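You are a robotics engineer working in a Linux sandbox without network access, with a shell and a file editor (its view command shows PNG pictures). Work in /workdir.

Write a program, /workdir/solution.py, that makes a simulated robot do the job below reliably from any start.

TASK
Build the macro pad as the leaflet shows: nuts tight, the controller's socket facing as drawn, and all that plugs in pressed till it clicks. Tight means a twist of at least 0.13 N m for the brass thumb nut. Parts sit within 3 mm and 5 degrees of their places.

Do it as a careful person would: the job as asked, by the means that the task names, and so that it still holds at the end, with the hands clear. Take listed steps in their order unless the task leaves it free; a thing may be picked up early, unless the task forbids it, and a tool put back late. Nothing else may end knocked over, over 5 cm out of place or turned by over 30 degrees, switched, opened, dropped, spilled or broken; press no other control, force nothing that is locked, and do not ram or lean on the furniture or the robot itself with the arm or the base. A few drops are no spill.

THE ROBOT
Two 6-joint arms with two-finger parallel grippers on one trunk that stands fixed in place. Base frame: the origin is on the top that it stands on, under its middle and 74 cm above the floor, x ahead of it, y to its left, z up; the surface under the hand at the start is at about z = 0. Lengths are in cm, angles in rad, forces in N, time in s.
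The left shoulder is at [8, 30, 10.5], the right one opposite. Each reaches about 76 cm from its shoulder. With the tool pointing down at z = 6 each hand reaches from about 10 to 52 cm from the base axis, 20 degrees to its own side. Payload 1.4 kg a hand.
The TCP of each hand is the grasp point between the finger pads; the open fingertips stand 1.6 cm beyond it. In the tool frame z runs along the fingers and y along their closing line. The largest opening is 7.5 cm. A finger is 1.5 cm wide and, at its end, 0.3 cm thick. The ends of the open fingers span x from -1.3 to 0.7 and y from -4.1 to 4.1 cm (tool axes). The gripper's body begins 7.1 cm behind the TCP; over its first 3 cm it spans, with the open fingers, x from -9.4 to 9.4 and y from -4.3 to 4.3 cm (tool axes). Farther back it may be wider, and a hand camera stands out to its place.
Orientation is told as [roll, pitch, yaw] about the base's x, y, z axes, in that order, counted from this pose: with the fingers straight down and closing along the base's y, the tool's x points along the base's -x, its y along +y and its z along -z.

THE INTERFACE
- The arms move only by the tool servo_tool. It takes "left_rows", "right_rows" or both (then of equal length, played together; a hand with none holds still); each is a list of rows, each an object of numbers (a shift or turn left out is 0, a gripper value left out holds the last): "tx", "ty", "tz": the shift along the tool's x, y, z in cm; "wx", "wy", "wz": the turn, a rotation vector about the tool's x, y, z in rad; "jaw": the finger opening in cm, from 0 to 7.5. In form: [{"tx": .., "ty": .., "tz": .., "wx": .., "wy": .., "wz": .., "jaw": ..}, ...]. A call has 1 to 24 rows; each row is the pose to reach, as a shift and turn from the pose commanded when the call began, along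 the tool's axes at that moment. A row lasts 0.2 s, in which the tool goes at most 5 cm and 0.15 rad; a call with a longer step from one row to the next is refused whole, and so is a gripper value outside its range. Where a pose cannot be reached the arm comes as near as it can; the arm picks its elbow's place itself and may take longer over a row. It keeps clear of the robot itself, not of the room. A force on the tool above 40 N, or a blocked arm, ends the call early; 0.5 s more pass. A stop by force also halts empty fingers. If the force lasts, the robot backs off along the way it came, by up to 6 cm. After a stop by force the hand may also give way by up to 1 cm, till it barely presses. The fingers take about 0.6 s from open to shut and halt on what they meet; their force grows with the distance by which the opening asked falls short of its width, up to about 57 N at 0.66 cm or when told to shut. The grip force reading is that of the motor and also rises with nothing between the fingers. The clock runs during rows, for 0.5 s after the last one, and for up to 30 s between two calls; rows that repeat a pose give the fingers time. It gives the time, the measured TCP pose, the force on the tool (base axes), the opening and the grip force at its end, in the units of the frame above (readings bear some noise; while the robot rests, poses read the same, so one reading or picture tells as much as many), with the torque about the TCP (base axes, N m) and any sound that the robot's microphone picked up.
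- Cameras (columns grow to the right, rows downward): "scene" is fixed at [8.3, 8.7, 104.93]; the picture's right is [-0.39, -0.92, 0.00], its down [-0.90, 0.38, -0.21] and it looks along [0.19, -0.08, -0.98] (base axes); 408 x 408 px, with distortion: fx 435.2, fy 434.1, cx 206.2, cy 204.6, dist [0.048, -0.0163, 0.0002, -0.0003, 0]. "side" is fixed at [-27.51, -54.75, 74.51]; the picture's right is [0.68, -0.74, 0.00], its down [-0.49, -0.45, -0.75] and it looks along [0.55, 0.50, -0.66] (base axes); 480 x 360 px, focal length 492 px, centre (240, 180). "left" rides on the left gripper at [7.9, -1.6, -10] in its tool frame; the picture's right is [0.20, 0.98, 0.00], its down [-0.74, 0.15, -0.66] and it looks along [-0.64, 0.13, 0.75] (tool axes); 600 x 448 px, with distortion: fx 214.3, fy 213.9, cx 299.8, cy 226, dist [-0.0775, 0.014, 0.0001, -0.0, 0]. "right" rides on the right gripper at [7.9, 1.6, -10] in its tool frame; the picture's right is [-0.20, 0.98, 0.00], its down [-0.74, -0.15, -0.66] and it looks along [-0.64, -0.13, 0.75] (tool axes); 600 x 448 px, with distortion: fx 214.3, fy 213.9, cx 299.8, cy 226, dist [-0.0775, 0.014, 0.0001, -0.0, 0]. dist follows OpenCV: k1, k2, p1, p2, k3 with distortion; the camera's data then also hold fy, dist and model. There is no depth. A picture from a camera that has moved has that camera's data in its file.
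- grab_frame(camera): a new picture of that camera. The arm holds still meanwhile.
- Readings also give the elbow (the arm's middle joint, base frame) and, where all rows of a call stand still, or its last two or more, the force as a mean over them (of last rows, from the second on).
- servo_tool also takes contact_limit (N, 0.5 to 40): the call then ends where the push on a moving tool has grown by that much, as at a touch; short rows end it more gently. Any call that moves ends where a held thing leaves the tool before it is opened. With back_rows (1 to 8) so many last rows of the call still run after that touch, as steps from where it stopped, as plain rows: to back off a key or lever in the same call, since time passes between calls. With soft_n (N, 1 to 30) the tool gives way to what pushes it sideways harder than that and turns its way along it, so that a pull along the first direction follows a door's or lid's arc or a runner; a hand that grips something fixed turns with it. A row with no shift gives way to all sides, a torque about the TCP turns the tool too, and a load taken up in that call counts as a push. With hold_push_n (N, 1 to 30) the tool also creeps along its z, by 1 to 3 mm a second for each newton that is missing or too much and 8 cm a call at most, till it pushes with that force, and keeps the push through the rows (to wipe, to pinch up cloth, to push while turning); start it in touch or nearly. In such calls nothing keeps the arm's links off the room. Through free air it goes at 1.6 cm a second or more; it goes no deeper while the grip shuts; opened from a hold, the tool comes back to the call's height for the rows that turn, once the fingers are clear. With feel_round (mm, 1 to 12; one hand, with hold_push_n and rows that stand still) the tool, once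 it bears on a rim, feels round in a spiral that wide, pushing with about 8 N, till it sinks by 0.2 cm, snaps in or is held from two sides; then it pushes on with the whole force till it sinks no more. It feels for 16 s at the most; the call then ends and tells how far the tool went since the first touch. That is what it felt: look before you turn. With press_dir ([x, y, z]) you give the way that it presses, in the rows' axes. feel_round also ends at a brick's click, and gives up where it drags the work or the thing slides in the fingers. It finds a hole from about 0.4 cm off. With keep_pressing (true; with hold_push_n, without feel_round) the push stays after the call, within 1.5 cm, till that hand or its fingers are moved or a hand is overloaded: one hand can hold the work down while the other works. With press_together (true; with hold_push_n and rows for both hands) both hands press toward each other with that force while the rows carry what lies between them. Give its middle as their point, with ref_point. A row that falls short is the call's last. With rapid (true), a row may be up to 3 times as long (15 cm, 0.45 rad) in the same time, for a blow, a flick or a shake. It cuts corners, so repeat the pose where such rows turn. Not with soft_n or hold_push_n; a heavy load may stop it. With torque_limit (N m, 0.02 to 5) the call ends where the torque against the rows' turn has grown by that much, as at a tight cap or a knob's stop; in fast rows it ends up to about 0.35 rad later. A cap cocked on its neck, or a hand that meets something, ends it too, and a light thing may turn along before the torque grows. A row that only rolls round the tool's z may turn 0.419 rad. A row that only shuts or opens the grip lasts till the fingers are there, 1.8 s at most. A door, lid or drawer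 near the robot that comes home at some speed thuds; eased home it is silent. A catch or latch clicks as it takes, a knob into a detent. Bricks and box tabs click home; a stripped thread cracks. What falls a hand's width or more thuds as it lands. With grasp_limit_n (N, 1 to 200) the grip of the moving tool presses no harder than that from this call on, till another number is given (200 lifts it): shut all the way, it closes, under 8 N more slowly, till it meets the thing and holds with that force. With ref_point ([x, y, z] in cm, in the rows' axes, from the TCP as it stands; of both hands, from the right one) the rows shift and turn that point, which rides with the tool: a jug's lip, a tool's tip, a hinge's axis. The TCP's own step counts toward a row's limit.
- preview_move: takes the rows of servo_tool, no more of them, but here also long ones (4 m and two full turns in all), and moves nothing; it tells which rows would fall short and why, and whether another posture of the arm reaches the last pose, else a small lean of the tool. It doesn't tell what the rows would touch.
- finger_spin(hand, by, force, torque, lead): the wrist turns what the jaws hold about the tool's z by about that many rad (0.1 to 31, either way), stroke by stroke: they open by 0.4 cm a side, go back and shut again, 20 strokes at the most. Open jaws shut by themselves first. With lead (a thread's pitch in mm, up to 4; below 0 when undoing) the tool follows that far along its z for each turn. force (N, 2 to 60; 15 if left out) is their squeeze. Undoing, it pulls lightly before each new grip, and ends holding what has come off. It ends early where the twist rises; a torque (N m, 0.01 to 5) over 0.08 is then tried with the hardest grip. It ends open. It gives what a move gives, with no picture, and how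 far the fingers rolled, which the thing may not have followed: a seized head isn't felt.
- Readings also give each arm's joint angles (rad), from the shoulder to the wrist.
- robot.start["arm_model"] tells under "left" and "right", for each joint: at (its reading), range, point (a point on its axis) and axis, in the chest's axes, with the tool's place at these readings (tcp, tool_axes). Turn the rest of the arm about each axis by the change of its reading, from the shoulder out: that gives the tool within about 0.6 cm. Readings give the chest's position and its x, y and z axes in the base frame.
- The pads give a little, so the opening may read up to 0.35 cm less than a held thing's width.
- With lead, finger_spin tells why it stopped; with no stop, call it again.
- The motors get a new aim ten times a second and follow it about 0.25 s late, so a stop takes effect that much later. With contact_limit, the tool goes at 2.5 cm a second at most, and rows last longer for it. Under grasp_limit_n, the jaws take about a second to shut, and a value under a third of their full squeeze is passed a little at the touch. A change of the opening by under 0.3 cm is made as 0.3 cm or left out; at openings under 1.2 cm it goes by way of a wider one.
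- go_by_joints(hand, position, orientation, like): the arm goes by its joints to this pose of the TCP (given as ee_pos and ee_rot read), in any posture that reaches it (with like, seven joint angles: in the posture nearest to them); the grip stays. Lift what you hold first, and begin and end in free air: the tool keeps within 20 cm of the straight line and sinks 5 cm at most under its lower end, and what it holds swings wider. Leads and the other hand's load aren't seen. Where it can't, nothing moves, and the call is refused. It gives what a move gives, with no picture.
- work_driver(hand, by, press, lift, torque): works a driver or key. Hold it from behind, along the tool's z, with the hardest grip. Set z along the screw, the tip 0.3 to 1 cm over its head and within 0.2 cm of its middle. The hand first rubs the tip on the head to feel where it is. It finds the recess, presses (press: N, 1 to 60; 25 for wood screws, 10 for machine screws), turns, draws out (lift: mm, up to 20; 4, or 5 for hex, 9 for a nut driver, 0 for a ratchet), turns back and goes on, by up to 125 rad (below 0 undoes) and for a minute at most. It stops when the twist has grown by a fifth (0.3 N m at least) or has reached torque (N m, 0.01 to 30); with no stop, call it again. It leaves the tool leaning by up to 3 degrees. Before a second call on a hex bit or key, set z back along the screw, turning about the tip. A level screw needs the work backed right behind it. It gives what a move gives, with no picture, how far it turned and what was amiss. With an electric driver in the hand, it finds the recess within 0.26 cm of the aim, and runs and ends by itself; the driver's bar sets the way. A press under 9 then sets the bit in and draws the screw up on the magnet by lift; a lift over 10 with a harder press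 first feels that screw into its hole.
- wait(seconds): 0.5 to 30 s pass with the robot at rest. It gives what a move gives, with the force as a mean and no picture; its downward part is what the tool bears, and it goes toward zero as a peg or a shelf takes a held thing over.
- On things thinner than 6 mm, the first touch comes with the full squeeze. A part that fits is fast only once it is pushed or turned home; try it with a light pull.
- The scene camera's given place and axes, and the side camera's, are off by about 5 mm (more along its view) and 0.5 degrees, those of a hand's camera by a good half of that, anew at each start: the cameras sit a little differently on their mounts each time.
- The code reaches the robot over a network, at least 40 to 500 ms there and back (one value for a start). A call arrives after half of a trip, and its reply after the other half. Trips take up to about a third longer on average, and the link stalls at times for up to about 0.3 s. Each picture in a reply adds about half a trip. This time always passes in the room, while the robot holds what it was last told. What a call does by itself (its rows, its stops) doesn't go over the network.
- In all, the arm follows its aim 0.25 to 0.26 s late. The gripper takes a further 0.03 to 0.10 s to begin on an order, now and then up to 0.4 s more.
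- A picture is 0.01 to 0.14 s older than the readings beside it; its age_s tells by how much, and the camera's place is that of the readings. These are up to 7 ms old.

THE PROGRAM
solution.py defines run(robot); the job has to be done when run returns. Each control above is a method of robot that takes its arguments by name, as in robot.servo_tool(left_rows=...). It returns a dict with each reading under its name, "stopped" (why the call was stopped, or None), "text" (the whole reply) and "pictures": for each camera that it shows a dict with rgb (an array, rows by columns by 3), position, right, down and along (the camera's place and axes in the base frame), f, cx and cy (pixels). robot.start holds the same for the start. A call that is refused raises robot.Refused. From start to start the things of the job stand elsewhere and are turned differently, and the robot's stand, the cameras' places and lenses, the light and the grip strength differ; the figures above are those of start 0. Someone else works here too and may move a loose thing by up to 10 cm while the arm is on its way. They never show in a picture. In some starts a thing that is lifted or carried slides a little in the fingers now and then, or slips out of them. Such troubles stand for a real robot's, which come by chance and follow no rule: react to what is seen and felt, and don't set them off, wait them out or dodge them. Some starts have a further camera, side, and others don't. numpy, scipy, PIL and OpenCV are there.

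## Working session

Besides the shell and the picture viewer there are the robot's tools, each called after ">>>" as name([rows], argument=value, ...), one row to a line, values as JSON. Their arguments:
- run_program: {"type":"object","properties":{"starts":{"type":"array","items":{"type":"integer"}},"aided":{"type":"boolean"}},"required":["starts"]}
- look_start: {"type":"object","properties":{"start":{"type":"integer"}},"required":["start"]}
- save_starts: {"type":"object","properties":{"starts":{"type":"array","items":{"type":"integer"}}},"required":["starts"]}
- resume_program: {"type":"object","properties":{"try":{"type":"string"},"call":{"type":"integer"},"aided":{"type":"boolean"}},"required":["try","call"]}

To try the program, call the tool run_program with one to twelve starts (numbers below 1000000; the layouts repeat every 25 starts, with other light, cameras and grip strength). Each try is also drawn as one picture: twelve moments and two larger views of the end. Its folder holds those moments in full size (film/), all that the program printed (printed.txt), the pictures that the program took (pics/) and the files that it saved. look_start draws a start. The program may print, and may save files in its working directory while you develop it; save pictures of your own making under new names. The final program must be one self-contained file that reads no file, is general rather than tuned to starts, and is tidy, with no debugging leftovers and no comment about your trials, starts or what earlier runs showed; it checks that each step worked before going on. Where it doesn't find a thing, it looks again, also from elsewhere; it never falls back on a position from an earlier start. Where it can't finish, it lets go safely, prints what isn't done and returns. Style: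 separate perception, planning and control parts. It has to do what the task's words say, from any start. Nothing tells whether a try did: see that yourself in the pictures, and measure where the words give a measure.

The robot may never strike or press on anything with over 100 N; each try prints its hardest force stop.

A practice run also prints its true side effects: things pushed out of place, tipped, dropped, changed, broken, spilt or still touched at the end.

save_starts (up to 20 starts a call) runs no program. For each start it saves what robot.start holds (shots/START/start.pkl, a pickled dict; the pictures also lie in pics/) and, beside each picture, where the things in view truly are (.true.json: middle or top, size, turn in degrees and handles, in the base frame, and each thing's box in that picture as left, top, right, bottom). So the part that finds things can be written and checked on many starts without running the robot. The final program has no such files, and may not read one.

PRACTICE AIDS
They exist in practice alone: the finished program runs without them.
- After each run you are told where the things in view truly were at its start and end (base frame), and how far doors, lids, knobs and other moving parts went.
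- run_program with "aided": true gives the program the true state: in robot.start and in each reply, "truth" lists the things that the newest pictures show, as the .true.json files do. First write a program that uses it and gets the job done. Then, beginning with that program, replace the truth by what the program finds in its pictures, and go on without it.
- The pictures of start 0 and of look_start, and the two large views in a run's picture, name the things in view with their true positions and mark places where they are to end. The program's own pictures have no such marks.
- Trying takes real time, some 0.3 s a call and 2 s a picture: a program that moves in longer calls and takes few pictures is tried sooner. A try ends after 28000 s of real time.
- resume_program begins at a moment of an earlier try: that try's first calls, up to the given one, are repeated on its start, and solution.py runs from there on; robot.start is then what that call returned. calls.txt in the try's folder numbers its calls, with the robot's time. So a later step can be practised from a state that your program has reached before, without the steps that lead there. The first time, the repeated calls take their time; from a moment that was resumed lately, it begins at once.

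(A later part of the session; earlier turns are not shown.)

```bash
cd /workdir; cat src/25_kit.py; cat devtail.py; cat mkdev.sh lg.sh st.py
```

```text
# ================================================================ the kit, as the leaflet draws it

# The pad's axes: u runs from the controller to the knob, the USB socket faces +v, z is up.
HALF_LENGTH, HALF_WIDTH = 10.0, 2.8
POST_U, POST_TOP, PAD_TOP = 8.8, 3.2, 3.8
STICK_TOP = 1.2
CONTROLLER_U, KNOB_U = -5.8, 5.4
KEY_U = {"red": -3.25, "yellow": -1.35, "green": 0.55, "blue": 2.45}

# Colours, as ranges of brightness, warmth and greenness (see tones).
SHADES = {
    "grey": ((-1.0, 0.45), (0.11, 0.24), (-0.05, 0.03)),
    "white": ((0.05, 1.2), (0.14, 0.33), (-0.04, 0.04)),
    "cork": ((-0.6, 0.4), (0.62, 0.95), (0.0, 0.11)),
    "orange": ((-0.6, 0.4), (1.0, 1.9), (-0.1, 0.14)),
    "board": ((-1.3, 0.4), (-0.3, 0.25), (0.17, 1.0)),
    "black": ((-3.0, -0.85), (-0.2, 0.35), (-0.12, 0.1)),
    "neutral": ((-3.0, 2.0), (0.12, 0.3), (-0.13, 0.04)),
    "glare": ((0.6, 2.0), (0.15, 1.2), (-0.05, 0.3)),
    "red": ((-1.3, 0.8), (0.55, 1.7), (-0.7, -0.15)),
    "yellow": ((-1.2, 0.9), (0.6, 1.7), (0.15, 0.6)),
    "green": ((-1.4, 0.6), (-0.15, 0.25), (0.22, 0.8)),
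    "blue": ((-1.4, 0.5), (-1.3, -0.25), (-0.16, 0.08)),
    "sheen": ((-1.4, 0.9), (-1.3, -0.17), (-0.16, 0.06)),
    "purple": ((-1.5, 0.3), (-0.2, 0.17), (-0.6, -0.13)),
}
NEUTRAL = np.array([0.0, 0.1, 0.0])      # between the table and what has no colour


def rim_samples(u, v, half_u, half_v, corner, inward=False):
    """Points (u, v) along a rounded rectangle, each with the direction that leads off the plate."""
    rows = []
    for quarter in range(4):
        angle = quarter * math.pi / 2
        out, along = np.array([math.cos(angle), math.sin(angle)]), np.array([-math.sin(angle), math.cos(angle)])
        deep, long = (half_u, half_v) if quarter % 2 == 0 else (half_v, half_u)
        straight = long - max(corner, 0.25)
        if straight > 0.1:
            rows += [np.r_[out * deep + along * t, out] for t in np.linspace(-straight, straight, int(5 * straight) + 2)]
        for turn in (0.39, 1.18) if corner > 0.2 else ():
            slant = out * math.cos(turn) + along * math.sin(turn)
            rows.append(np.r_[out * (deep - corner) + along * (long - corner) + slant * corner, slant])
    return (np.array(rows) + [u, v, 0, 0]) * ([1, 1, -1, -1] if inward else 1)


def slab(half_u, half_v, *heights, u=0.0, v=0.0):
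    return np.array([(u + a * half_u, v + b * half_v, z) for z in heights for a in (-1, 1) for b in (-1, 1)])


def disc(radius, *heights):
    return np.array([(radius * math.cos(a), radius * math.sin(a), z) for z in heights
                     for a in np.linspace(0, 2 * math.pi, 24, endpoint=False)])


class Plate:
    """A layer of the pad.  Its frame's origin is the middle of its top."""

    half_sizes = np.array([HALF_LENGTH, HALF_WIDTH])
    balls = np.array([(u, v, 0, 1.2) for u in np.linspace(-9, 9, 7) for v in (-1.8, 1.8)])

    def __init__(self, name, shade, thickness, windows=(), fittings=(), telltales=(), holed=True):
        self.name, self.shades, self.thickness = name, (shade,), thickness
        self.windows = list(windows)                     # u, half length, half width
        self.fittings = list(fittings)                   # the same and a height, for things that stand on it
        self.telltales = np.array(telltales)             # points that have its shade only if it is turned end for end
        self.turns = 1 if len(telltales) else 2          # in how many ways it looks the same
        self.rest = thickness                            # its frame's height on the table
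        self.whole, self.toppled, self.righting = self, [], np.eye(4)
        self.corners = slab(HALF_LENGTH + 0.1, HALF_WIDTH + 0.1, 0, -thickness)
        rims = [rim_samples(0, 0, HALF_LENGTH, HALF_WIDTH, 0.6)]
        rims += [rim_samples(u, 0, half_u, half_v, 0, True) for u, half_u, half_v in windows]
        rims += [rim_samples(u, 0, 0.3, 0.3, 0.3, True) for u in (-POST_U, POST_U) if holed]
        samples = np.vstack(rims)
        self.points, self.normals = (np.c_[samples[:, i:i + 2], np.zeros(len(samples))] for i in (0, 2))
        self.vague = 1.0 + (np.abs(np.abs(samples[:, 0]) - POST_U) + np.abs(samples[:, 1]) < 0.5)

    def outline(self, seen, rough):
        """Points on the rims; for each, the way off the plate in the picture, its flank's width and its vagueness."""
        pixels = seen(self.points)
        along = unit(seen(self.points + 0.02 * np.cross(UP, self.normals)) - pixels)
        across = np.c_[-along[:, 1], along[:, 0]]
        outward = ((seen(self.points + 0.02 * self.normals) - pixels) * across).sum(1) / 0.02
        across *= np.sign(outward)[:, None]
        flank = np.maximum(((seen(self.points - UP * self.thickness) - pixels) * across).sum(1), 0)
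        points = self.points - np.outer(flank > 0, UP) * self.thickness * (1.0 if rough else 0.5)
        return [values[np.abs(outward) > 2.5] for values in (points, across, flank, self.vague)]

    def covers(self, u, v):
        """Whether the plate's top is at these places."""
        inside = (np.abs(u) < HALF_LENGTH) & (np.abs(v) < HALF_WIDTH)
        for middle, half_u, half_v, *_ in self.windows + self.fittings:
            inside &= (np.abs(u - middle) > half_u) | (np.abs(v) > half_v)
        return inside

    def relief(self, local, margin):
        """How far above its frame's plane it reaches within a margin of these points."""
        return np.max([height * (np.abs(local[..., 0] - u) < half_u + margin) * (np.abs(local[..., 1]) < half_v + margin)
                       for u, half_u, half_v, height in self.fittings] + [0 * local[..., 0]], 0)


BASE = Plate("base", "grey", 0.89, fittings=[(u, 0.3, 0.3, POST_TOP - 0.89) for u in (-POST_U, POST_U)], holed=False)
CORK = Plate("cork sheet", "cork", 0.2)
BOARD = Plate("circuit board", "board", 0.16, fittings=[(CONTROLLER_U, 0.85, 1.6, 0.5), (KNOB_U, 0.6, 0.6, 2.0)],
              telltales=np.vstack([slab(0.15, 0.3, 0.6, u=KNOB_U + 0.2), slab(0.4, 1.45, 0.35, u=CONTROLLER_U)]))
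SPACER = Plate("spacer", "white", 0.2, [(0, 7.15, 2.0)])
SWITCH_PLATE = Plate("switch plate", "white", 0.3,
                     [(CONTROLLER_U, 1.0, 1.8), (KNOB_U, 0.75, 0.75)] + [(u, 0.7, 0.7) for u in KEY_U.values()],
                     telltales=np.vstack([slab(0.4, 1.25, 0, u=CONTROLLER_U), slab(0.05, 0.3, 0, u=-3.55)]))
TOP_FRAME = Plate("top frame", "orange", 0.3, [(0, 7.15, 2.0)])
LAYERS = (BASE, CORK, BOARD, SPACER, SWITCH_PLATE, TOP_FRAME)
LAYER_TOP = dict(zip(LAYERS, np.cumsum([plate.thickness for plate in LAYERS])))
HALF_TURN = flat_pose(yaw=math.pi)


class Part:
    """A small part.  Its frame's origin is the middle of its foot; its axes are the pad's once it is in place."""

    def __init__(self, name, shades, turns, body, trim=(), share=0.4, least=0.55, solids=(), topples=()):
        self.name, self.shades = name, shades      # its own shade, then others that it shows
        self.share = share                         # the least part of it that has its own shade
        self.least = least                         # the least score at which something counts as this part
        self.turns = turns                         # in how many ways it looks the same; 0 if it is round
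        self.corners = np.vstack(body)
        self.trim = trim                           # solids on the body that have another colour
        self.solids = solids                       # all of it from the foot up, each solid with its paint
        self.half_sizes, self.rest, self.top = self.corners[:, :2].max(0), 0.0, self.corners[:, 2].max()
        self.balls = np.array([(0, 0, 0.8, 1.0)])
        self.whole, self.lie, self.righting = self, np.eye(4), np.eye(4)
        self.toppled = [Toppled(self, angle) for angle in topples]

    def relief(self, local, margin):
        return self.top

    def outline(self, seen, rough):
        """The same as a plate's, along the part's silhouette."""
        pixels = seen(self.corners)
        loop = cv2.convexHull(pixels.astype(np.float32), returnPoints=False)[:, 0]
        loop = np.r_[loop, loop[0]]
        edges = np.diff(pixels[loop], axis=0)
        arc = np.r_[0, np.cumsum(np.linalg.norm(edges, axis=1))]
        places = (np.arange(40) + 0.5) * arc[-1] / 40
        points = np.stack([np.interp(places, arc, values) for values in self.corners[loop].T], 1)
        along = unit(edges)[np.clip(np.searchsorted(arc, places) - 1, 0, len(edges) - 1)]
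        return points, np.c_[along[:, 1], -along[:, 0]], np.zeros(40), np.ones(40)


class Toppled(Part):
    """A part that has fallen over about its v axis, taken as a thing of its own with a level frame."""

    def __init__(self, part, angle):
        def lie(tilt):
            corners = carry(pose(rotation([0, tilt, 0])), np.vstack([solid for solid, _ in part.solids]))
            return pose(rotation([0, tilt, 0]), [-(corners[:, 0].max() + corners[:, 0].min()) / 2, 0, -corners[:, 2].min()])

        super().__init__(part.name, part.shades, part.turns if angle == math.pi else 1,
                         [carry(lie(angle), solid) for solid, _ in part.solids], solids=part.solids)
        self.whole, self.lie = part, lie(angle)      # the part, and its pose in this frame
        self.roll = min(angle, 1.2)                  # how far a hand turns it back in one go
        self.righting = lie(angle - self.roll) @ inverse(self.lie)


OWN, DARK, LIGHT = 1, 2, 3      # paints
NUT = Part("nut", ("yellow", "glare"), 0, [disc(0.87, 0.3, 1.23), disc(0.8, 1.3)], [disc(0.2, 1.3)], share=0.05)
KNOB = Part("knob", ("black", "neutral"), 0, [disc(1.0, 0, 1.48), disc(0.9, 1.58)], share=0.2, least=0.7)
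CONTROLLER = Part("controller", ("blue", "sheen"), 1, [slab(0.9, 1.7, 0.64, 0.8)],
                  [slab(0.42, 0.33, 0.8, 1.1, v=1.45)] + [slab(0.06, 0.8, 0.8, 1.2, u=u) for u in (-0.42, 0.42)]
                  + [slab(0.48, 0.06, 0.8, 1.2, v=v) for v in (-0.74, 0.74)], share=0.1, least=0.4)
DISPLAY_SOLIDS = [(slab(0.2, 0.55, 0, 0.57), DARK), (slab(0.74, 1.49, 0.57, 0.72), OWN), (slab(0.6, 1.27, 0.72, 0.98), DARK)]
DISPLAY = Part("display", ("purple", "neutral", "black"), 2, [solid for solid, _ in DISPLAY_SOLIDS[1:]], share=0.12, least=0.65,
               solids=DISPLAY_SOLIDS, topples=(0.785,))
SWITCH_BODY = np.vstack([slab(0.775, 0.775, 0.47, 0.57), slab(0.71, 0.71, 0.92), slab(0.59, 0.59, 1.12)])
SWITCH_STEM = disc(0.17, 1.12, 1.5)
SWITCHES = {colour: Part(colour + " switch", (colour,), 4, [SWITCH_BODY], [SWITCH_STEM], topples=(1.29, 1.68, 2.42),
                         solids=[(slab(0.66, 0.66, 0, 0.47), DARK), (SWITCH_BODY, OWN), (SWITCH_STEM, LIGHT)]) for colour in KEY_U}
CAP_BODY = np.vstack([slab(0.875, 0.875, 0), slab(0.835, 0.835, 0.5), slab(0.655, 0.655, 1.08)])
CAPS = {colour: Part(colour + " keycap", (colour,), 4, [CAP_BODY], [disc(0.38, 1.08)], topples=(1.88, math.pi),
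                     solids=[(CAP_BODY, OWN), (disc(0.3, 1.08, 1.09), LIGHT)]) for colour in KEY_U}
PARTS = (NUT, KNOB, CONTROLLER, DISPLAY, *SWITCHES.values(), *CAPS.values())


class Seat:
    """Where a small part goes."""

    def __init__(self, part, layer, u, height, rim, mouth):
        self.part, self.layer = part, layer      # the layer that carries it
        self.place = np.array([u, 0.0, height])
        self.rim = rim                           # how much higher the part stands if it misses the seat
        self.drop = rim - mouth                  # how far it sinks from there once it has found it


NUT_SEATS = [Seat(NUT, BASE, u, 2.05, 1.15, 0.53) for u in (-POST_U, POST_U)]
PLUG_SEATS = ([Seat(CONTROLLER, BOARD, CONTROLLER_U, 1.25, 0.5, 0.14), Seat(DISPLAY, BOARD, CONTROLLER_U, 2.05, 0.38, 0.16)]
              + [Seat(SWITCHES[colour], SWITCH_PLATE, u, 1.25, 0.5, 0.14) for colour, u in KEY_U.items()]
              + [Seat(CAPS[colour], SWITCH_PLATE, u, 2.42, 0.33, 0.13) for colour, u in KEY_U.items()]
              + [Seat(KNOB, BOARD, KNOB_U, 2.2, 1.05, 0.1)])


def turned_like(thing, frame, other):
    """Of the poses in which a thing looks as it does in the one given, the nearest to another."""
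    gap = wrapped(yaw_of(other) - yaw_of(frame))
    return frame @ flat_pose(yaw=gap - wrapped(gap, 2 * math.pi / thing.turns) if thing.turns else gap)



# ------------------------------------------------ development wrappers (not part of the final program)
import pickle, time, traceback, os, json, gzip, copy
np.set_printoptions(suppress=True, linewidth=200, precision=2, floatmode='maxprec')
OPT = dict(limit=1e9, stop_on_trouble=False, last_step=None, resume=None)
#OPTIONS
class D: t0 = time.time(); t = 0; calls = 0; truth = []; reply = {}; log = open('log.txt', 'w', buffering=1); step = 0; B = None; recs = open('recs.pkl', 'wb')
class Enough(BaseException): pass
def P(*a): print(f"{D.t:6.1f} c{D.calls}", *a, file=D.log)
def deg(t): return t * [1, 1, 1, 57.3, 57.3, 57.3]
def show(f): return f"{f[:3,3]} y{np.degrees(yaw_of(f)):.0f} t{np.degrees(tilt_of(f)):.1f}"
TN = {'base': 'macro pad base', 'circuit board': 'green circuit board', 'spacer': 'white spacer', 'switch plate': 'macro pad switch plate', 'top frame': 'orange top frame', 'controller': 'blue controller board'}
def true_of(thing, near):
    n = TN.get(thing.name, thing.name.replace(' switch', ' key switch'))
    c = [t for t in D.truth if n in t['name']]
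    if not c: return 'true ?'
    t = min(c, key=lambda t: norm(np.array(t['centre']) - near[:3, 3]))
    mid = (thing.corners[:, 2].min() * (thing in LAYERS) + max(thing.relief(np.zeros(3), 20), 1.5 * ('switch' in thing.name and thing not in LAYERS), 1.2 * (thing is CONTROLLER))) / 2
    d = np.array(t['centre']) - carry(near, [0, 0, mid])
    return f"true-bel {d} dy{wrapped(t['yaw'] - np.degrees(yaw_of(near)), 360 / (thing.turns or 3600)):.0f} tilt{t['tilt']}"
NAMED = {t.name: t for t in LAYERS + PARTS}
NAMED.update({f'{p.name}#{i}': t for p in PARTS for i, t in enumerate(p.toppled)}); KEYS = {t: k for k, t in NAMED.items()}
class Pk(pickle.Pickler):
    def persistent_id(self, o):
        if isinstance(o, (Plate, Part)): return KEYS[o]
        if isinstance(o, Spy): return 'robot'
    def reducer_override(self, o):
        if isinstance(o, View):
            d = {k: v for k, v in vars(o).items() if k not in ('rgb', 'tones', 'clearance')}
            if 'raw' in d and all(o is not v for v in D.B.scene.views[-1:]): d['ground'] = o.ground; d.pop('raw'); d.pop('free')
            return View.__new__, (View,), d
        return NotImplemented
def checkpoint(name):
    with gzip.open(name + '.pkl.gz', 'wb', 1) as f: Pk(f).dump(D.B)
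def load_checkpoint(path, robot):
    class U(pickle.Unpickler):
        def persistent_load(self, k): return robot if k == 'robot' else NAMED[k]
        def find_class(self, m, n): return globals()[n] if n.split('.')[0] in globals() and isinstance(globals().get(n), type) else super().find_class(m, n)
    return U(gzip.open(path)).load()
class Spy:
    def __init__(s, r): s.r, s.start, s.Refused = r, r.start, r.Refused
    def __getattr__(s, name):
        def call(**k):
            if time.time() - D.t0 > OPT['limit'] or os.path.exists('/workdir/tmp/stop'): raise Enough()
            r = getattr(s.r, name)(**k); D.calls += 1; D.t = r.get('t', D.t); D.truth = r.get('truth') or D.truth
            if name == 'preview_move':
                if 'every row' not in r['text']: P('   preview', r['text'])
            elif name != 'grab_frame':
                D.reply = r; x = [l for l in r['text'].split('\n') if l and not l.startswith(('left_', 'right_', 'left joints', 'right joints', 'chest', 't:', 'stops so far'))]
                if x: P('   !', x)
            return r
        return call
def wrap(owner, name):
    def deco(f):
        old = owner[name] if isinstance(owner, dict) else getattr(owner, name)
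        new = lambda *a, **k: f(old, *a, **k)
        owner.__setitem__(name, new) if isinstance(owner, dict) else setattr(owner, name, new)
    return deco
G = globals()
def feel(arm): return f"w{arm.opening} gf{D.reply.get(arm.side+'_finger_force')} F{D.reply.get(arm.side+'_contact_force')}"
@wrap(Trouble, '__init__')
def _(old, self, *a):
    old(self, *a); P('TROUBLE', *a, [f.name for f in traceback.extract_stack() if f.name not in ('_', '<lambda>', 'run')][-5:])
    for arm in D.B.handler.arms:
        if arm.thing: P('   held', show(arm.hand @ arm.held), true_of(arm.thing, arm.hand @ arm.held), feel(arm))
        elif arm.grasp: P('   fingers', show(arm.hand), feel(arm))
    if OPT['stop_on_trouble']: raise Enough()
@wrap(Arm, 'look')
def _(old, arm):
    v = old(arm); S = D.B.scene
    pickle.dump(dict(call=D.calls, side=arm.side, reading=arm.reading, opening=arm.opening, errors=arm.body.errors.copy(), mount=arm.body.mount, balls=v.robot_balls, table=v.table,
                     thing=arm.thing and KEYS[arm.thing], held=arm.held, top=S.top and S.top.name, pad=S.pad if S.top in S.marks else None, truth=D.truth, step=D.step,
                     where=[f.name for f in traceback.extract_stack() if f.name not in ('_', '<lambda>', 'look')][-1]), D.recs); D.recs.flush()
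    return v
@wrap(Handler, 'tour')
def _(old, *a, **k):
    v = old(*a, **k); P('tour', len(v), 'views'); return v
@wrap(Scene, 'take_stock')
def _(old, S, views):
    old(S, views); P('table', S.table_end, round(S.kit_end), 'leaflet', S.leaflets[S.leaflets[:, 1] < S.kit_end, 0].min())
    P('plates', *[f"{p.name[:4]} {show(m.frame)} n{len(m.sightings)};" for p, m in S.marks.items()])
    P('finds', *[f"{f.part.name} {f.score:.2f} {f.frame[:2,3].round(0)};" for f in S.finds])
@wrap(Scene, 'search')
def _(old, S, thing, views, near):
    old(S, thing, views, near); f = S.whereabouts(thing); P('search', KEYS[S.finds_of(thing)[0].part] if S.finds_of(thing) else thing.name, len(views), 'views:', None if f is None else show(f) + ' ' + true_of(thing, f))
@wrap(Scene, 'confirm')
def _(old, S, thing, frame, view):
    f = old(S, thing, frame, view)
    P('  confirm', 'NO ' + true_of(thing, frame) if f is None else f"{deg(twist_of(inverse(frame) @ f))} {true_of(thing, f)}", [f'{KEYS[x.part][-2:]} {x.score:.2f}' for x in S.finds if x.part.whole is thing.whole]); return f
@wrap(Handler, 'take')
def _(old, H, thing, frame, m):
    g = m.grasp; P('take', KEYS[thing], show(frame), m.body.side, f"cost {m.cost:.1f} yaw {np.degrees(g.yaw):.0f} at {g.hand[:3,3]} pitch {np.degrees(math.acos(min(-g.hand[2,2],1))):.0f} fit={g.fitting} touch={g.touching}")
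    arm = old(H, thing, frame, m)
    if arm: P('  taken', feel(arm), 'held', deg(twist_of(g.hand @ arm.held)), true_of(thing, arm.hand @ arm.held))
    return arm
@wrap(Handler, 'put_down')
def _(old, H, arm, place):
    t = arm.thing; P('put', t.name, show(place)); old(H, arm, place); f = H.scene.last_seen[t.whole]; P('  put', show(f), true_of(t, f))
@wrap(Fit, '__init__')
def _(old, f, *a):
    old(f, *a); D.fit = f
@wrap(G, 'in_hand')
def _(old, view, thing, guess):
    r = old(view, thing, guess); f = D.fit; P('  in hand', 'ok' if r is not None else 'NO', f"{f.agreeing}/{f.shown}", deg(twist_of(view.hand) * 0 + np.r_[view.hand[:3, :3].T @ (f.frame - guess)[:3, 3], view.hand[:3, :3].T @ turn_vector(f.frame @ inverse(guess))]), true_of(thing, guess if r is None else r)); return r
@wrap(Scene, 'pad_in')
def _(old, S, view):
    was = S.pad; r = old(S, view); f = D.fit; P('  pad', f"{f.agreeing}/{f.shown} good={f.good}", 'NO' if r[0] is None else deg(twist_of(inverse(was) @ r[0]))[[0, 1, 2, 5]]); return r
@wrap(Scene, 'note_laid')
def _(old, S, plate, frame, pad, view):
    r = old(S, plate, frame, pad, view); f = D.fit; P('  laid', r, f"{f.agreeing}/{f.shown}", deg(twist_of(inverse(frame) @ f.frame)), true_of(plate, frame)); return r
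@wrap(Builder, 'thread')
def _(old, B, arm, target, across):
    r = old(B, arm, target, across); P('  thread', r is not None, across, deg(twist_of(inverse(B.scene.pad @ target) @ arm.hand @ arm.held)), feel(arm)); return r
@wrap(Fitter, 'touch_rim')
def _(old, F, across, yaw):
    h = F.arm.held; old(F, across, yaw); P('  rim', F.offset(), 'held moved', (F.arm.held - h)[:3, 3], feel(F.arm), true_of(F.seat.part, F.arm.hand @ F.arm.held), f"yaw {np.degrees(wrapped(hand_yaw(F.arm.hand) - yaw_of(F.pad))):.0f}")
@wrap(Fitter, 'seek')
def _(old, F, search, hops):
    D.hops = []; D.F = F; r = old(F, search, hops); D.F = None; P('  seek', r, len(D.hops), *D.hops); return r
@wrap(Arm, 'nudge')
def _(old, arm, s):
    old(arm, s)
    if getattr(D, 'F', None): D.hops.append(D.F.offset())
    elif arm.thing in LAYERS and len(s) > 20: P('  wiggle', deg(twist_of(inverse(D.B.scene.pad @ shifted(z=POST_TOP + arm.thing.thickness)) @ arm.hand @ arm.held)), feel(arm))
@wrap(Handler, 'close_on')
def _(old, H, arm, thing, frame, grasp, rise):
    r = old(H, arm, thing, frame, grasp, rise)
    if thing in PARTS: P('  closed', feel(arm), deg(twist_of(inverse(frame @ grasp.hand) @ arm.hand)))
    return r
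@wrap(Fitter, 'work_in')
def _(old, F):
    c = D.calls; old(F)
    if D.calls > c: D.hops.append(f'W{F.offset()[2]:.2f}')
@wrap(Fitter, 'press')
def _(old, F):
    old(F); r = F.clicked(); P('  home' if F.arm.thing else '  TOP', r, F.offset(), feel(F.arm), true_of(F.seat.part, F.arm.hand @ F.arm.held)); return r
@wrap(Arm, 'twirl')
def _(old, arm, place, yaw, jaw, step, **k):
    y = hand_yaw(arm.hand); r = old(arm, place, yaw, jaw, step, **k)
    if k != {'rapid': True}:
        n = sorted((t for t in D.truth if 'nut' in t['name']), key=lambda t: norm(np.array(t['centre']) - place))[:1]
        P('  twirl', r, k.get('torque_limit'), f"{wrapped(hand_yaw(arm.hand) - y):.2f}", arm.hand[:3, 3] - place, feel(arm), 'Tz', D.reply[arm.side + '_torque'][2], [(t['centre'][2], t['yaw']) for t in n])
    return r
def failed():
    open('/workdir/tmp/fails', 'a').write('x')
    if os.path.getsize('/workdir/tmp/fails') >= OPT.get('most_fails', 99): open('/workdir/tmp/stop', 'w')
def run(robot):
    spy = Spy(robot); first = 0
    try:
        if OPT['resume']:
            D.B = B = load_checkpoint(OPT['resume'], spy); first = int(OPT['resume'].split('step')[-1][:2]); r = spy.wait(seconds=.5)
            for arm in B.handler.arms: arm._note(r)
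        else: D.B = B = Builder(spy)
        for D.step, (name, step, args) in list(enumerate(B.steps()))[first:]:
            P(f"===== {D.step} {name} (real {time.time() - D.t0:.0f} s, cpu {time.process_time():.0f})")
            if D.step in OPT.get('skip', ()): continue
            if D.step: checkpoint(f'step{D.step:02}')
            if B.attempt(step, args): 
                P('GAVE UP'); print('gave up', name); failed()
                if D.step < 8 or not OPT.get('go_on'): break
            if D.step == OPT['last_step']: break
        else: P('DONE'); print('done')
        B.attempt(B.withdraw, ())
    except Enough: P('ENOUGH'); checkpoint('last')
    except Exception: P('EXCEPTION', traceback.format_exc()); print('exception'); failed(); checkpoint('last')
    P(f"end real {time.time() - D.t0:.0f} s")
def restore(robot, run, step):
    spy = Spy(robot); D.B = B = load_checkpoint(f'/workdir/runs/{run}/step{step:02}.pkl.gz' if step != 'last' else f'/workdir/runs/{run}/last.pkl.gz', spy); r = spy.wait(seconds=.5)
    for arm in B.handler.arms: arm._note(r)
    return B
#!/bin/bash
# ./mkdev.sh "limit=600, stop_on_trouble=True"
cd /workdir; ./build.sh || exit 1; d=/workdir/snap/$(date +%H%M%S); mkdir -p $d
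(cat lib.py; sed "s|^#OPTIONS|OPT.update($1)|" devtail.py) > $d/prog.py
echo "import sys; sys.path.insert(0,'$d')
from prog import run" > solution.py; rm -f tmp/stop tmp/fails; cd tmp; python3 -c "import sys; sys.path.insert(0,'..'); import solution"
#!/bin/bash
# lg.sh run from_call to_call [width] [exclude regex]
awk -v a=$2 -v b=$3 '{c=substr($2,2)+0; if (c>=a && c<=b) print}' runs/$1/log.txt | grep -vE "${5:-zzzz}" | sed -e 's/np.float64//g; s/  */ /g; s/\[ /[/g; s/ \]/]/g; s/true-bel/tb/; s/the commanded pose is now the measured one//; s/.\(_run_module_as_main\|_run_code\|<module>\|attempt\).,//g' | cut -c1-${4:-200}
import sys,glob,re
rows={}
for d in sorted(glob.glob(f'runs/{sys.argv[1]}_*'),key=lambda d:int(d.split('start')[1])):
    name=None
    for l in open(d+'/log.txt'):
        m=re.search(r'===== \d+ (.*) \(real',l)
        if m: name=m[1].split()[-1]; name=name if 'start' in m[1] or 'plug' in m[1] else None; (rows.setdefault(name,{}).setdefault(d.split('start')[1],[]).append('|') if name else 0)
        if name:
            o=rows[name][d.split('start')[1]]
            m=re.search(r'seek (True|False) (\d+)(.*)',l)
            if m: o.append(str(m[3].count('['))+('' if m[1]=='True' else 'X'))
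            if 'home False' in l: o.append('h')
            if 'TOP' in l: o.append('T' if 'True' in l else 't')
            if 'heard' in l and 'pop' in l: o.append('p')
            if 'TROUBLE' in l: o.append('!')
for n,r in rows.items():
    if n: print(f'{n:10}', '  '.join(s+':'+' '.join(o).replace('| ','|').replace(' |','|')[1:] for s,o in r.items()))
```

```bash
cd /workdir; python3 st.py 042; grep -n -E "TROUBLE|=====" runs/042_start23/log.txt | cut -c1-160 | head -30
```

```text
nut        0:1|1  1:3|1  2:1|1  4:1|1  6:2|1  9:! 6|1  10:5|1  13:11|2  16:0|1  17:2|1  21:3|1
controller 0:1  1:11  2:9  4:5  6:14X 10  9:1  10:4  13:! ! ! !  16:1  17:1 ! ! ! ! !  21:1 h t 14X 4 h t ! 1
display    0:1 h T  1:6 h t 14 h T  2:! ! 10 h T  4:14X 14X 14X ! ! ! ! !  6:3  9:1 p h T  10:2 h T  16:2 h T  17:4 h T  21:4 h T
switch     0:! 1|4|! 4|4  1:2|4|1|1  2:14X 1|8|! 9|2  4:3|1|4|1  6:1|1|1|2  9:! ! ! ! !|2|1|! ! ! ! !  10:2|1|1|1  16:1|2|1|2  17:14X 5|2|  21:2|! ! ! ! !|2|1
keycap     0:1|1|1|1  1:1|1|!  2:1|1|14X 1|  4:! ! ! ! !|  6:! 1|1|1 h t !  9:2 h t !  10:1|1|1|1  16:1|1|1|1  21:1|! 4 h t !
knob       0:  10:4  16:2
1:   0.0 c0 ===== 0 look round (real 0 s, cpu 0)
6:  62.1 c34 ===== 1 set up the base (real 143 s, cpu 15)
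7:  62.1 c34 ===== 2 lay the cork sheet (real 148 s, cpu 18)
18: 113.3 c60 ===== 3 lay the circuit board (real 235 s, cpu 20)
32: 157.7 c92 ===== 4 lay the spacer (real 340 s, cpu 21)
43: 194.0 c118 ===== 5 lay the switch plate (real 417 s, cpu 23)
57: 239.9 c146 TROUBLE the switch plate has slipped ['thread', 'look_past', 'travel', 'follow', 'play']
69: 344.8 c200 TROUBLE the switch plate has slipped ['thread', 'look_past', 'travel', 'follow', 'play']
81: 449.6 c252 TROUBLE the switch plate is not to be seen ['lay', 'lower', 'fetch', 'uncover', 'locate']
87: 535.7 c294 TROUBLE the switch plate is not to be seen ['_run_code', '<module>', 'attempt', 'lay', 'locate']
93: 624.8 c334 TROUBLE the switch plate is not to be seen ['_run_code', '<module>', 'attempt', 'lay', 'locate']
```

```bash
cd /workdir; ./lg.sh 042_start23 118 260 230; cat vw.py | head -40
```

```text
 194.0 c118 laid True 202/204 [-0.09 -0.35 0.07 -0.1 0.12 -0.15] tb [-0.14 -0.32 -0.05] dy-0 tilt0
 194.0 c118 ===== 5 lay the switch plate (real 417 s, cpu 23)
 194.0 c118 take switch plate [25.91 4.59 1.52] y-99 t0.4 right cost 0.3 yaw 180 at [0. 0. 0.91] pitch 0 fit=True touch=False
 198.1 c120 confirm [-0.06 -0.12 -0.01 -0.32 0.06 0.17] tb [-0. -0.06 0.04] dy0 tilt0 []
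 208.4 c131 in hand ok 185/212 [-0.01 -0.02 0.01 0.33 -0.15 -0.04] tb [-0.07 -0.03 -0.03] dy1 tilt1
 208.4 c131 taken w5.59 gf13.7 F[0.7, 0.3, -0.8] held [0.06 0.02 0.03 0.33 0.15 0.04] tb [-0.07 -0.03 -0.03] dy1 tilt1
 212.1 c133 in hand ok 195/212 [-0. 0. 0.01 0.29 0.05 -0.03] tb [-0.18 -0.04 -0.01] dy-0 tilt0
 212.1 c133 pad 74/75 good=True [-0.01 -0.01 -0.04 0.01]
 223.5 c139 wiggle [0.11 0.49 -0.54 0.55 0.04 1.61] w5.59 gf13.9 F[-1.0, 0.6, -1.3]
 224.6 c141 in hand ok 180/215 [-0. -0.01 -0.1 -0.97 3.73 0.14] tb [-0.05 -0. 0.04] dy0 tilt4
 230.4 c142 wiggle [0.14 0.5 -0.8 -0.56 -4.12 1.31] w5.59 gf13.4 F[0.2, -0.3, -0.6]
 230.4 c143 in hand ok 181/213 [-0.01 0. -0.01 -0.08 1.11 -0.12] tb [0.02 0.05 0.04] dy0 tilt5
 236.2 c144 wiggle [0.16 0.49 -0.8 -0.51 -4.89 1.43] w5.59 gf13.4 F[1.1, 0.0, -1.7]
 237.5 c145 thread False (0, 0) [0.13 0.56 2.4 -0.05 -5.11 1.39] w5.58 gf13.1 F[-0.2, 0.2, -4.3]
 239.9 c146 ! ['stopped in row 3 (right hand): the held thing left the tool; ']
 239.9 c146 TROUBLE the switch plate has slipped ['thread', 'look_past', 'travel', 'follow', 'play']
 239.9 c146 held [12.28 -13.08 8.19] y179 t2.7 tb [-0.07 -4.92 -5.34] dy-7 tilt30 w2.7 gf0.0 F[0.3, -0.4, -0.3]
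 242.5 c149 search switch plate 1 views: None
 250.6 c153 tour 2 views
 250.6 c153 search switch plate 2 views: None
 324.8 c188 tour 16 views
 324.8 c188 search switch plate 16 views: [12.16 -18.02 2.84] y171 t29.3 tb [0.03 -0.06 -0.01] dy1 tilt28
 324.8 c188 take switch plate [12.16 -18.02 2.84] y171 t29.3 right cost 1.0 yaw 180 at [-3.2 0. 0.91] pitch 0 fit=True touch=False
 333.3 c190 confirm [-0.13 -0.05 -0.04 -0.47 0.18 0.15] tb [-0.1 -0.1 0.] dy1 tilt28 []
 342.2 c199 in hand NO 59/190 [-0.04 -0.02 0.64 -2.49 -3.77 -0.83] tb [0.12 0.56 -0.92] dy-7 tilt35
 342.2 c199 taken w5.59 gf15.7 F[-0.4, 5.4, -5.2] held [0.07 -0. 0.03 0. 0. 0.] tb [0.12 0.56 -0.93] dy-7 tilt35
 344.8 c200 ! ['stopped in row 5 (right hand): the held thing left the tool; ']
 344.8 c200 TROUBLE the switch plate has slipped ['thread', 'look_past', 'travel', 'follow', 'play']
 344.8 c200 held [11.54 -15.52 7.62] y175 t12.2 tb [0.76 -2.71 -5.07] dy-5 tilt34 w3.52 gf0.1 F[0.2, 0.0, -0.8]
 347.5 c203 search switch plate 1 views: None
 358.7 c209 tour 3 views
 358.7 c209 search switch plate 3 views: [38.92 19.08 2.72] y81 t5.7 tb [-26.62 -37.27 -0.17] dy89 tilt34
 358.7 c209 take switch plate [38.92 19.08 2.72] y81 t5.7 left cost 2.1 yaw 180 at [1.81 -0. 0.89] pitch 11 fit=True touch=False
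 370.4 c212 confirm NO tb [-26.62 -37.27 -0.17] dy89 tilt34 []
 370.4 c212 search switch plate 1 views: None
 383.2 c218 tour 3 views
 383.2 c218 search switch plate 3 views: None
 449.6 c252 tour 16 views
 449.6 c252 search switch plate 16 views: None
 449.6 c252 TROUBLE the switch plate is not to be seen ['lay', 'lower', 'fetch', 'uncover', 'locate']
 449.6 c252 search switch plate 1 views: None
 469.1 c259 tour 3 views
 469.1 c259 search switch plate 3 views: None
# vw.py run start call,call,... [cols] [scale] [box]: views with believed outlines
import sys
from rec import *
run,s=sys.argv[1],int(sys.argv[1].split('start')[1]); calls=eval('['+sys.argv[2]+']'); cols=int(sys.argv[3]); sc=float(sys.argv[4]); box=eval(sys.argv[5]) if len(sys.argv)>5 else (0,0,600,448)
V=views_of(run,s); R=recs(run); ims=[]
for c in calls:
    i=min(range(len(V)),key=lambda i:abs(R[i]['call']-c)); v=V[i]; r=v.rec
    im=(255*(v.raw[...,::-1]/255.)**.75).astype(np.uint8); im=up(im[box[1]:box[3],box[0]:box[2]],sc)
    def dots(P,col):
        for p in (v.project(P)-box[:2]+.5)*sc-.5:
            if np.abs(p).max()<5000: cv2.circle(im,tuple(int(x) for x in p.round()),0 if sc<1.5 else 1,col,-1)
    if len(sys.argv)<7:
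        if r['thing']:
            t=NAMED[r['thing']]; dots(carry(v.hand@r['held'],t.points if t in LAYERS else t.corners),(0,0,255))
        if r['pad'] is not None: t=NAMED[r['top']]; dots(carry(r['pad']@shifted(z=LAYER_TOP[t]),t.points),(0,255,255))
    ims.append(cv2.putText(im,f"c{r['call']} {r['where']}",(3,14),0,.5,(0,255,255)))
cv2.imwrite('v/a.png',montage(ims,cols))
```

```bash
cd /workdir; ./lg.sh 042_start23 34 118 200; python3 vw.py 042_start23 "118,133,141,143,190,203" 3 0.8
```

```text
 62.1 c34 tour 18 views
 62.1 c34 table -55.0 19 leaflet 47.0
 62.1 c34 plates top [39.76 5.5 1.49] y90 t0.1 n8; swit [25.91 4.61 1.52] y-99 t0.4 n9; circ [35.12 -45.3 0.98] y-92 t17.9 n11; spac [39.56 -41.55 1.41] y90 t0.1 n6; cork [40.09 -17.37 1.4] y90 t0.2 n
 62.1 c34 finds yellow switch 0.99 [24. -32.]; red keycap 0.98 [34. 4.]; knob 0.97 [13. -29.]; green switch 0.96 [21. -43.]; red switch 0.94 [46. -45.]; blue keycap 0.93 [19. 3.]; green keycap 0.92 [4
 62.1 c34 ===== 1 set up the base (real 143 s, cpu 15)
 62.1 c34 ===== 2 lay the cork sheet (real 148 s, cpu 18)
 62.1 c34 take cork sheet [40.09 -17.37 1.4] y90 t0.2 right cost 0.7 yaw 0 at [1.6 0. 0.96] pitch 0 fit=True touch=False
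 83.2 c36 confirm [-0.05 0.06 -0.05 -0.22 0.03 -0.07] tb [-0.03 0.13 0.05] dy0 tilt0 []
 92.8 c46 in hand ok 77/85 [-0.19 0. -0.12 0.36 -0.21 -0.02] tb [0.05 -0.15 -0.03] dy-0 tilt0
 92.8 c46 taken w5.55 gf14.4 F[0.9, 1.2, -0.4] held [0.24 0. 0.02 -0.36 -0.21 0.02] tb [0.03 -0.14 -0.01] dy-0 tilt0
 97.0 c48 in hand ok 89/91 [-0.1 -0.02 0.01 -0.61 0.4 0.12] tb [-0.21 -0.1 -0.02] dy0 tilt1
 97.0 c48 pad 37/53 good=True [0. 0. 0. -0.03]
 108.7 c54 wiggle [0.02 0.27 -1.08 -0.4 0.58 -179.1] w5.55 gf13.7 F[0.1, 0.8, -0.4]
 109.8 c56 in hand ok 88/92 [0.05 0.02 -0.32 2.86 1.52 0.6] tb [-0.12 0.03 0.05] dy0 tilt3
 109.8 c56 thread True (0, 0) [-0.03 -0.26 1.36 -3.18 1.21 0.23] w5.55 gf13.9 F[1.2, 3.0, 2.2]
 113.3 c60 laid True 107/113 [-0.19 -0.23 -0.01 0.25 -0.11 0.25] tb [-0.17 -0.24 0.01] dy0 tilt0
 113.3 c60 ===== 3 lay the circuit board (real 235 s, cpu 20)
 113.3 c60 take circuit board [35.13 -45.28 0.96] y-92 t17.7 right cost 2.9 yaw 0 at [4.79 0. 1.77] pitch 23 fit=True touch=False
 118.5 c62 confirm [0.11 -0.02 0.05 0.44 0.47 -0.05] tb [0.1 0.19 0.12] dy-0 tilt18 []
 130.6 c75 in hand ok 73/73 [0.02 -0.05 0.05 0.16 -0.18 -0.3] tb [0.01 0.08 0.06] dy-0 tilt17
 130.6 c75 taken w1.06 gf57.1 F[0.3, -0.2, -1.7] held [-0.09 -0.05 -0.08 -0.26 -0.18 0.21] tb [0.03 0.08 0.05] dy-0 tilt17
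 139.7 c78 in hand ok 53/53 [-0.03 0.03 0.01 0.07 0.05 0.33] tb [0.18 -0.18 -0.03] dy0 tilt0
 139.7 c78 pad 80/83 good=True [-0.01 -0.01 0.01 0.07]
 145.6 c83 ! ["right hand out of reach, approached as far as the arm can: row 3 (row 3: the arm would meet the robot's body; short by 0.4 cm and 0.0 rad)"]
 151.9 c85 wiggle [-0.03 0.3 -0.67 0.5 0.4 -0.12] w1.06 gf57.1 F[-1.4, 0.2, 0.7]
 153.0 c87 in hand ok 73/73 [-0.03 0.01 0.01 0.06 0.01 0.07] tb [0.15 -0.01 0.01] dy0 tilt0
 153.0 c87 thread True (0, 0) [-0.02 0.27 1.32 0.35 0.29 -0.14] w1.06 gf56.7 F[-1.3, 1.1, 0.7]
 154.5 c88 ! ["right hand out of reach, approached as far as the arm can: row 3 (row 3: the arm would meet the robot's body; short by 0.6 cm and 0.0 rad)"]
 155.4 c89 ! ["right hand out of reach, approached as far as the arm can: row 1 (row 1: the arm would meet the robot's body; short by 0.6 cm and 0.0 rad)"]
 157.7 c92 laid True 78/87 [0.05 0.25 -0.09 -0.55 -0.12 0.02] tb [0.14 -0.28 0.02] dy-0 tilt0
 157.7 c92 ===== 4 lay the spacer (real 340 s, cpu 21)
 157.7 c92 take spacer [39.55 -41.54 1.4] y90 t0.1 right cost 3.5 yaw 0 at [1.6 0. 0.96] pitch 0 fit=True touch=False
 163.4 c94 confirm [-0.02 -0.02 0.02 0.88 0.2 -0.08] tb [0.03 0.06 -0.02] dy0 tilt0 []
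 173.8 c105 in hand ok 158/176 [-0.06 -0.02 0.03 0.53 -0.15 -0.08] tb [0.11 -0.05 0.04] dy-0 tilt0
 173.8 c105 taken w5.55 gf14.3 F[-0.8, 0.2, -0.6] held [-0.06 -0.02 0.18 -0.53 -0.15 0.08] tb [0.09 -0.05 0.04] dy-0 tilt0
 178.5 c107 in hand ok 170/176 [0.01 0. 0. 0.52 0.04 0.04] tb [0. -0.11 0.] dy1 tilt1
 178.5 c107 pad 58/62 good=True [-0.05 -0.09 -0. 0.23]
 190.3 c113 wiggle [0.11 0.27 -0.96 0.7 1.3 -179.19] w5.55 gf13.7 F[-0.2, 0.2, 0.1]
 191.3 c115 in hand ok 162/176 [0.01 0.02 -0.08 1.32 -2.51 0.49] tb [0.01 -0.02 -0.03] dy-0 tilt3
 191.3 c115 thread True (0, 0) [-0.11 -0.25 0.88 -2.12 -2.07 0.23] w5.55 gf14.1 F[0.9, 2.7, 1.3]
 194.0 c118 laid True 202/204 [-0.09 -0.35 0.07 -0.1 0.12 -0.15] tb [-0.14 -0.32 -0.05] dy-0 tilt0
 194.0 c118 ===== 5 lay the switch plate (real 417 s, cpu 23)
 194.0 c118 take switch plate [25.91 4.59 1.52] y-99 t0.4 right cost 0.3 yaw 180 at [0. 0. 0.91] pitch 0 fit=True touch=False
```

View /workdir/v/a.png

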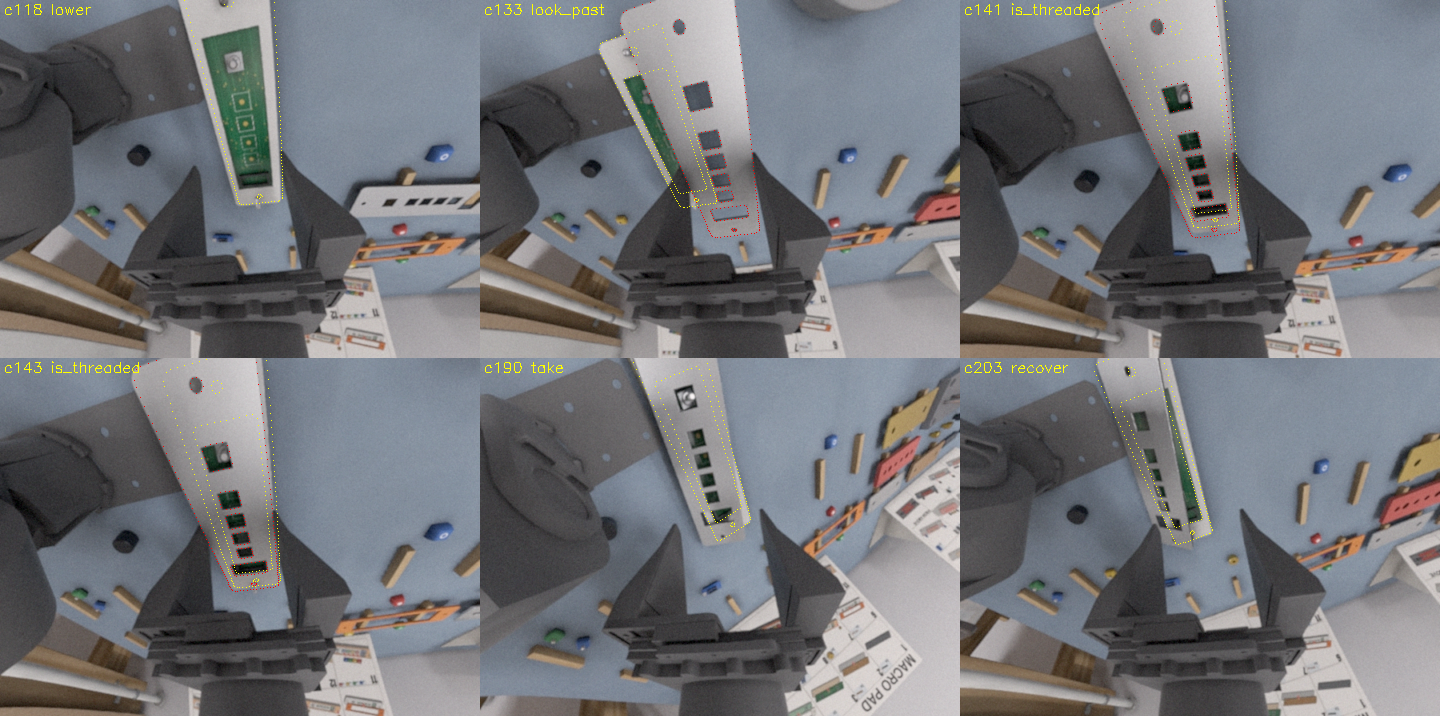

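```bash
cd /workdir; grep -A8 "^def spiral" src/*.py; for d in runs/042*; do echo "## $d $(grep -m1 'plates' $d/log.txt | grep -o 'base \[[^]]*\] y[-0-9]*') $(grep -m1 -E 'put base' $d/log.txt | cut -c12-70)"; grep -E "wiggle|thread F" $d/log.txt | sed -e 's/  */ /g; s/\[ /[/' | awk '{ if ($3=="thread") printf "FALSE "; else printf "%s %s %s; ", $4,$5,$6 }'; echo; grep -E "laid" $d/log.txt | sed -e 's/  */ /g; s/\[ /[/' | awk '{printf "%s %s; ", $6,$7}'; echo; done
```

```text
src/10_geometry.py:def spiral(inner, outer, turns):
src/10_geometry.py-    """24 level shifts that wind out from one radius to another and come back to the middle."""
src/10_geometry.py-    radii, angles = np.r_[np.linspace(inner, outer, 22), 0, 0], np.linspace(0, 2 * math.pi * turns, 24)
src/10_geometry.py-    return np.c_[radii * np.cos(angles), radii * np.sin(angles), 0 * radii]
src/10_geometry.py-
src/10_geometry.py-
src/10_geometry.py-def blend(start, end, share):
src/10_geometry.py-    """The pose a share of the way from one pose to another."""
src/10_geometry.py-    turn = rotation(share * turn_vector(start[:3, :3].T @ end[:3, :3]))
## runs/042_start0 base [16.73 -5.35  0.87] y5 put base [21.   -8.    0.89] y-10 t0.0
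[0.19 0.04 -0.58; [0. -0.15 -0.36; [0.04 -0.09 -0.75; [0.04 -0.11 -0.67; FALSE [0.06 0. -0.32; [0.04 0.01 -0.2; FALSE [-0.06 0.02 -0.81; 
[-0.05 -0.12; [-0.08 -0.21; [-0.05 -0.2; [-0.12 -0.06; [0.31 0.02; 
## runs/042_start1 base [ 24.37 -38.11   0.86] y90 
[-0.09 -0.03 -0.01; [0.08 -0.12 -0.7; 
[0.08 -0.01; [0.03 -0.04; [0.18 -0.11; [0.08 0.05; [0.15 0.05; 
## runs/042_start10 base [ 24.61 -29.73   0.87] y91 put base [15.   -7.    0.89] y91 t0.0
[0.01 -0.04 -0.52; 
[-0.16 0.02; [0.14 0.02; [0.05 -0.05; [-0.16 -0.03; [0.03 0.06; 
## runs/042_start13 base [  9.33 -15.57   0.89] y12 put base [ 18.   -23.     0.89] y-63 t0.0
[-0.01 -0.01 -0.84; [0.02 -0.03 -0.91; FALSE [-0.03 -0. -0.71; [-0.19 -0.05 -0.47; 
[-0.08 -0.13; [-0.13 -0.08; [-0.07 -0.12; [0.06 -0.13; [-0.12 -0.07; 
## runs/042_start16 base [ 25.23 -46.25   0.87] y103 put base [ 27.   -47.     0.89] y58 t0.0
[0.01 -0.02 -0.47; 
[-0. 0.09; [-0.11 0.14; [-0.04 0.26; [0. 0.15; [-0.13 0.16; 
## runs/042_start17 base [ 26.52 -38.44   0.87] y82 
[0.02 0.11 -0.62; [0.04 0.09 -0.54; [-0.3 -0.33 0.03; [-0.2 -0.18 0.02; FALSE [-0.34 -0.26 0.02; [-0.3 -0.21 0.01; FALSE [-0.22 -0.26 0.04; [-0.27 -0.14 0.03; FALSE [-0.57 -0.23 0.02; [-0.42 -0.1 0.01; FALSE 
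[0.17 0.08; [0.12 0.18; [-0. 0.07; [0.12 0.09; [0.01 0.11; 
## runs/042_start2 base [ 17.85 -14.34   0.88] y34 put base [ 19.   -11.     0.89] y4 t0.0
[0.27 0.07 -0.08; [0.29 0.06 -0.1; FALSE [-0.1 -0.03 -0.4; [-0.11 -0.17 -0.74; [0.07 0.09 -0.59; 
[-0.08 -0.07; [-0.13 -0.12; [-0.15 -0.1; [0.09 0.11; [0.04 0.05; 
## runs/042_start21 base [ 25.55 -19.47   0.84] y93 
[-0.03 0.07 -0.59; [-0.13 -0.08 -0.71; [-0.01 -0.24 -0.59; [0.05 -0.22 -0.75; 
[0.09 0.08; [0.08 -0.14; [0.01 0.2; [0.1 -0.22; [-0.09 0.19; 
## runs/042_start23 base [ 12.24 -16.88   0.88] y178 
[0.02 0.27 -1.08; [-0.03 0.3 -0.67; [0.11 0.27 -0.96; [0.11 0.49 -0.54; [0.14 0.5 -0.8; [0.16 0.49 -0.8; FALSE 
[-0.19 -0.23; [0.05 0.25; [-0.09 -0.35; 
## runs/042_start4 base [ 24.21 -38.11   0.88] y90 put base [  6.   -54.     0.89] y105 t0.0
[-0.05 0.09 -0.35; [0.41 -0.01 -0.02; [0.5 -0.03 -0.06; FALSE [0.04 0.1 -0.45; [0.19 -0.05 -0.08; [0.16 -0.05 -0.12; FALSE [-0.08 0.14 -0.67; [-0.07 0.18 -1.04; 
[-0.06 0.16; [-0.12 0.07; [0.17 -0.1; [0.02 0.2; [-0.1 0.16; 
## runs/042_start6 base [ 24.54 -17.48   0.87] y87 
[0.08 0.13 -0.79; [0.1 -0.05 -0.63; [-0.11 0.08 -0.08; [-0.18 0.23 -0.08; FALSE 
[-0.06 0.03; [-0.04 -0.08; [0.08 -0.14; [0.09 -0.12; [-0.07 0.17; 
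## runs/042_start9 base [ 23.91 -17.89   0.88] y90 
[0.03 -0.05 -0.63; [-0.2 0.1 -0.09; [-0.02 -0.1 -0.55; 
[-0.07 0.03; [0.01 -0.06; [-0.13 0.09; [0.07 -0.14; [-0.05 0.12; 
```

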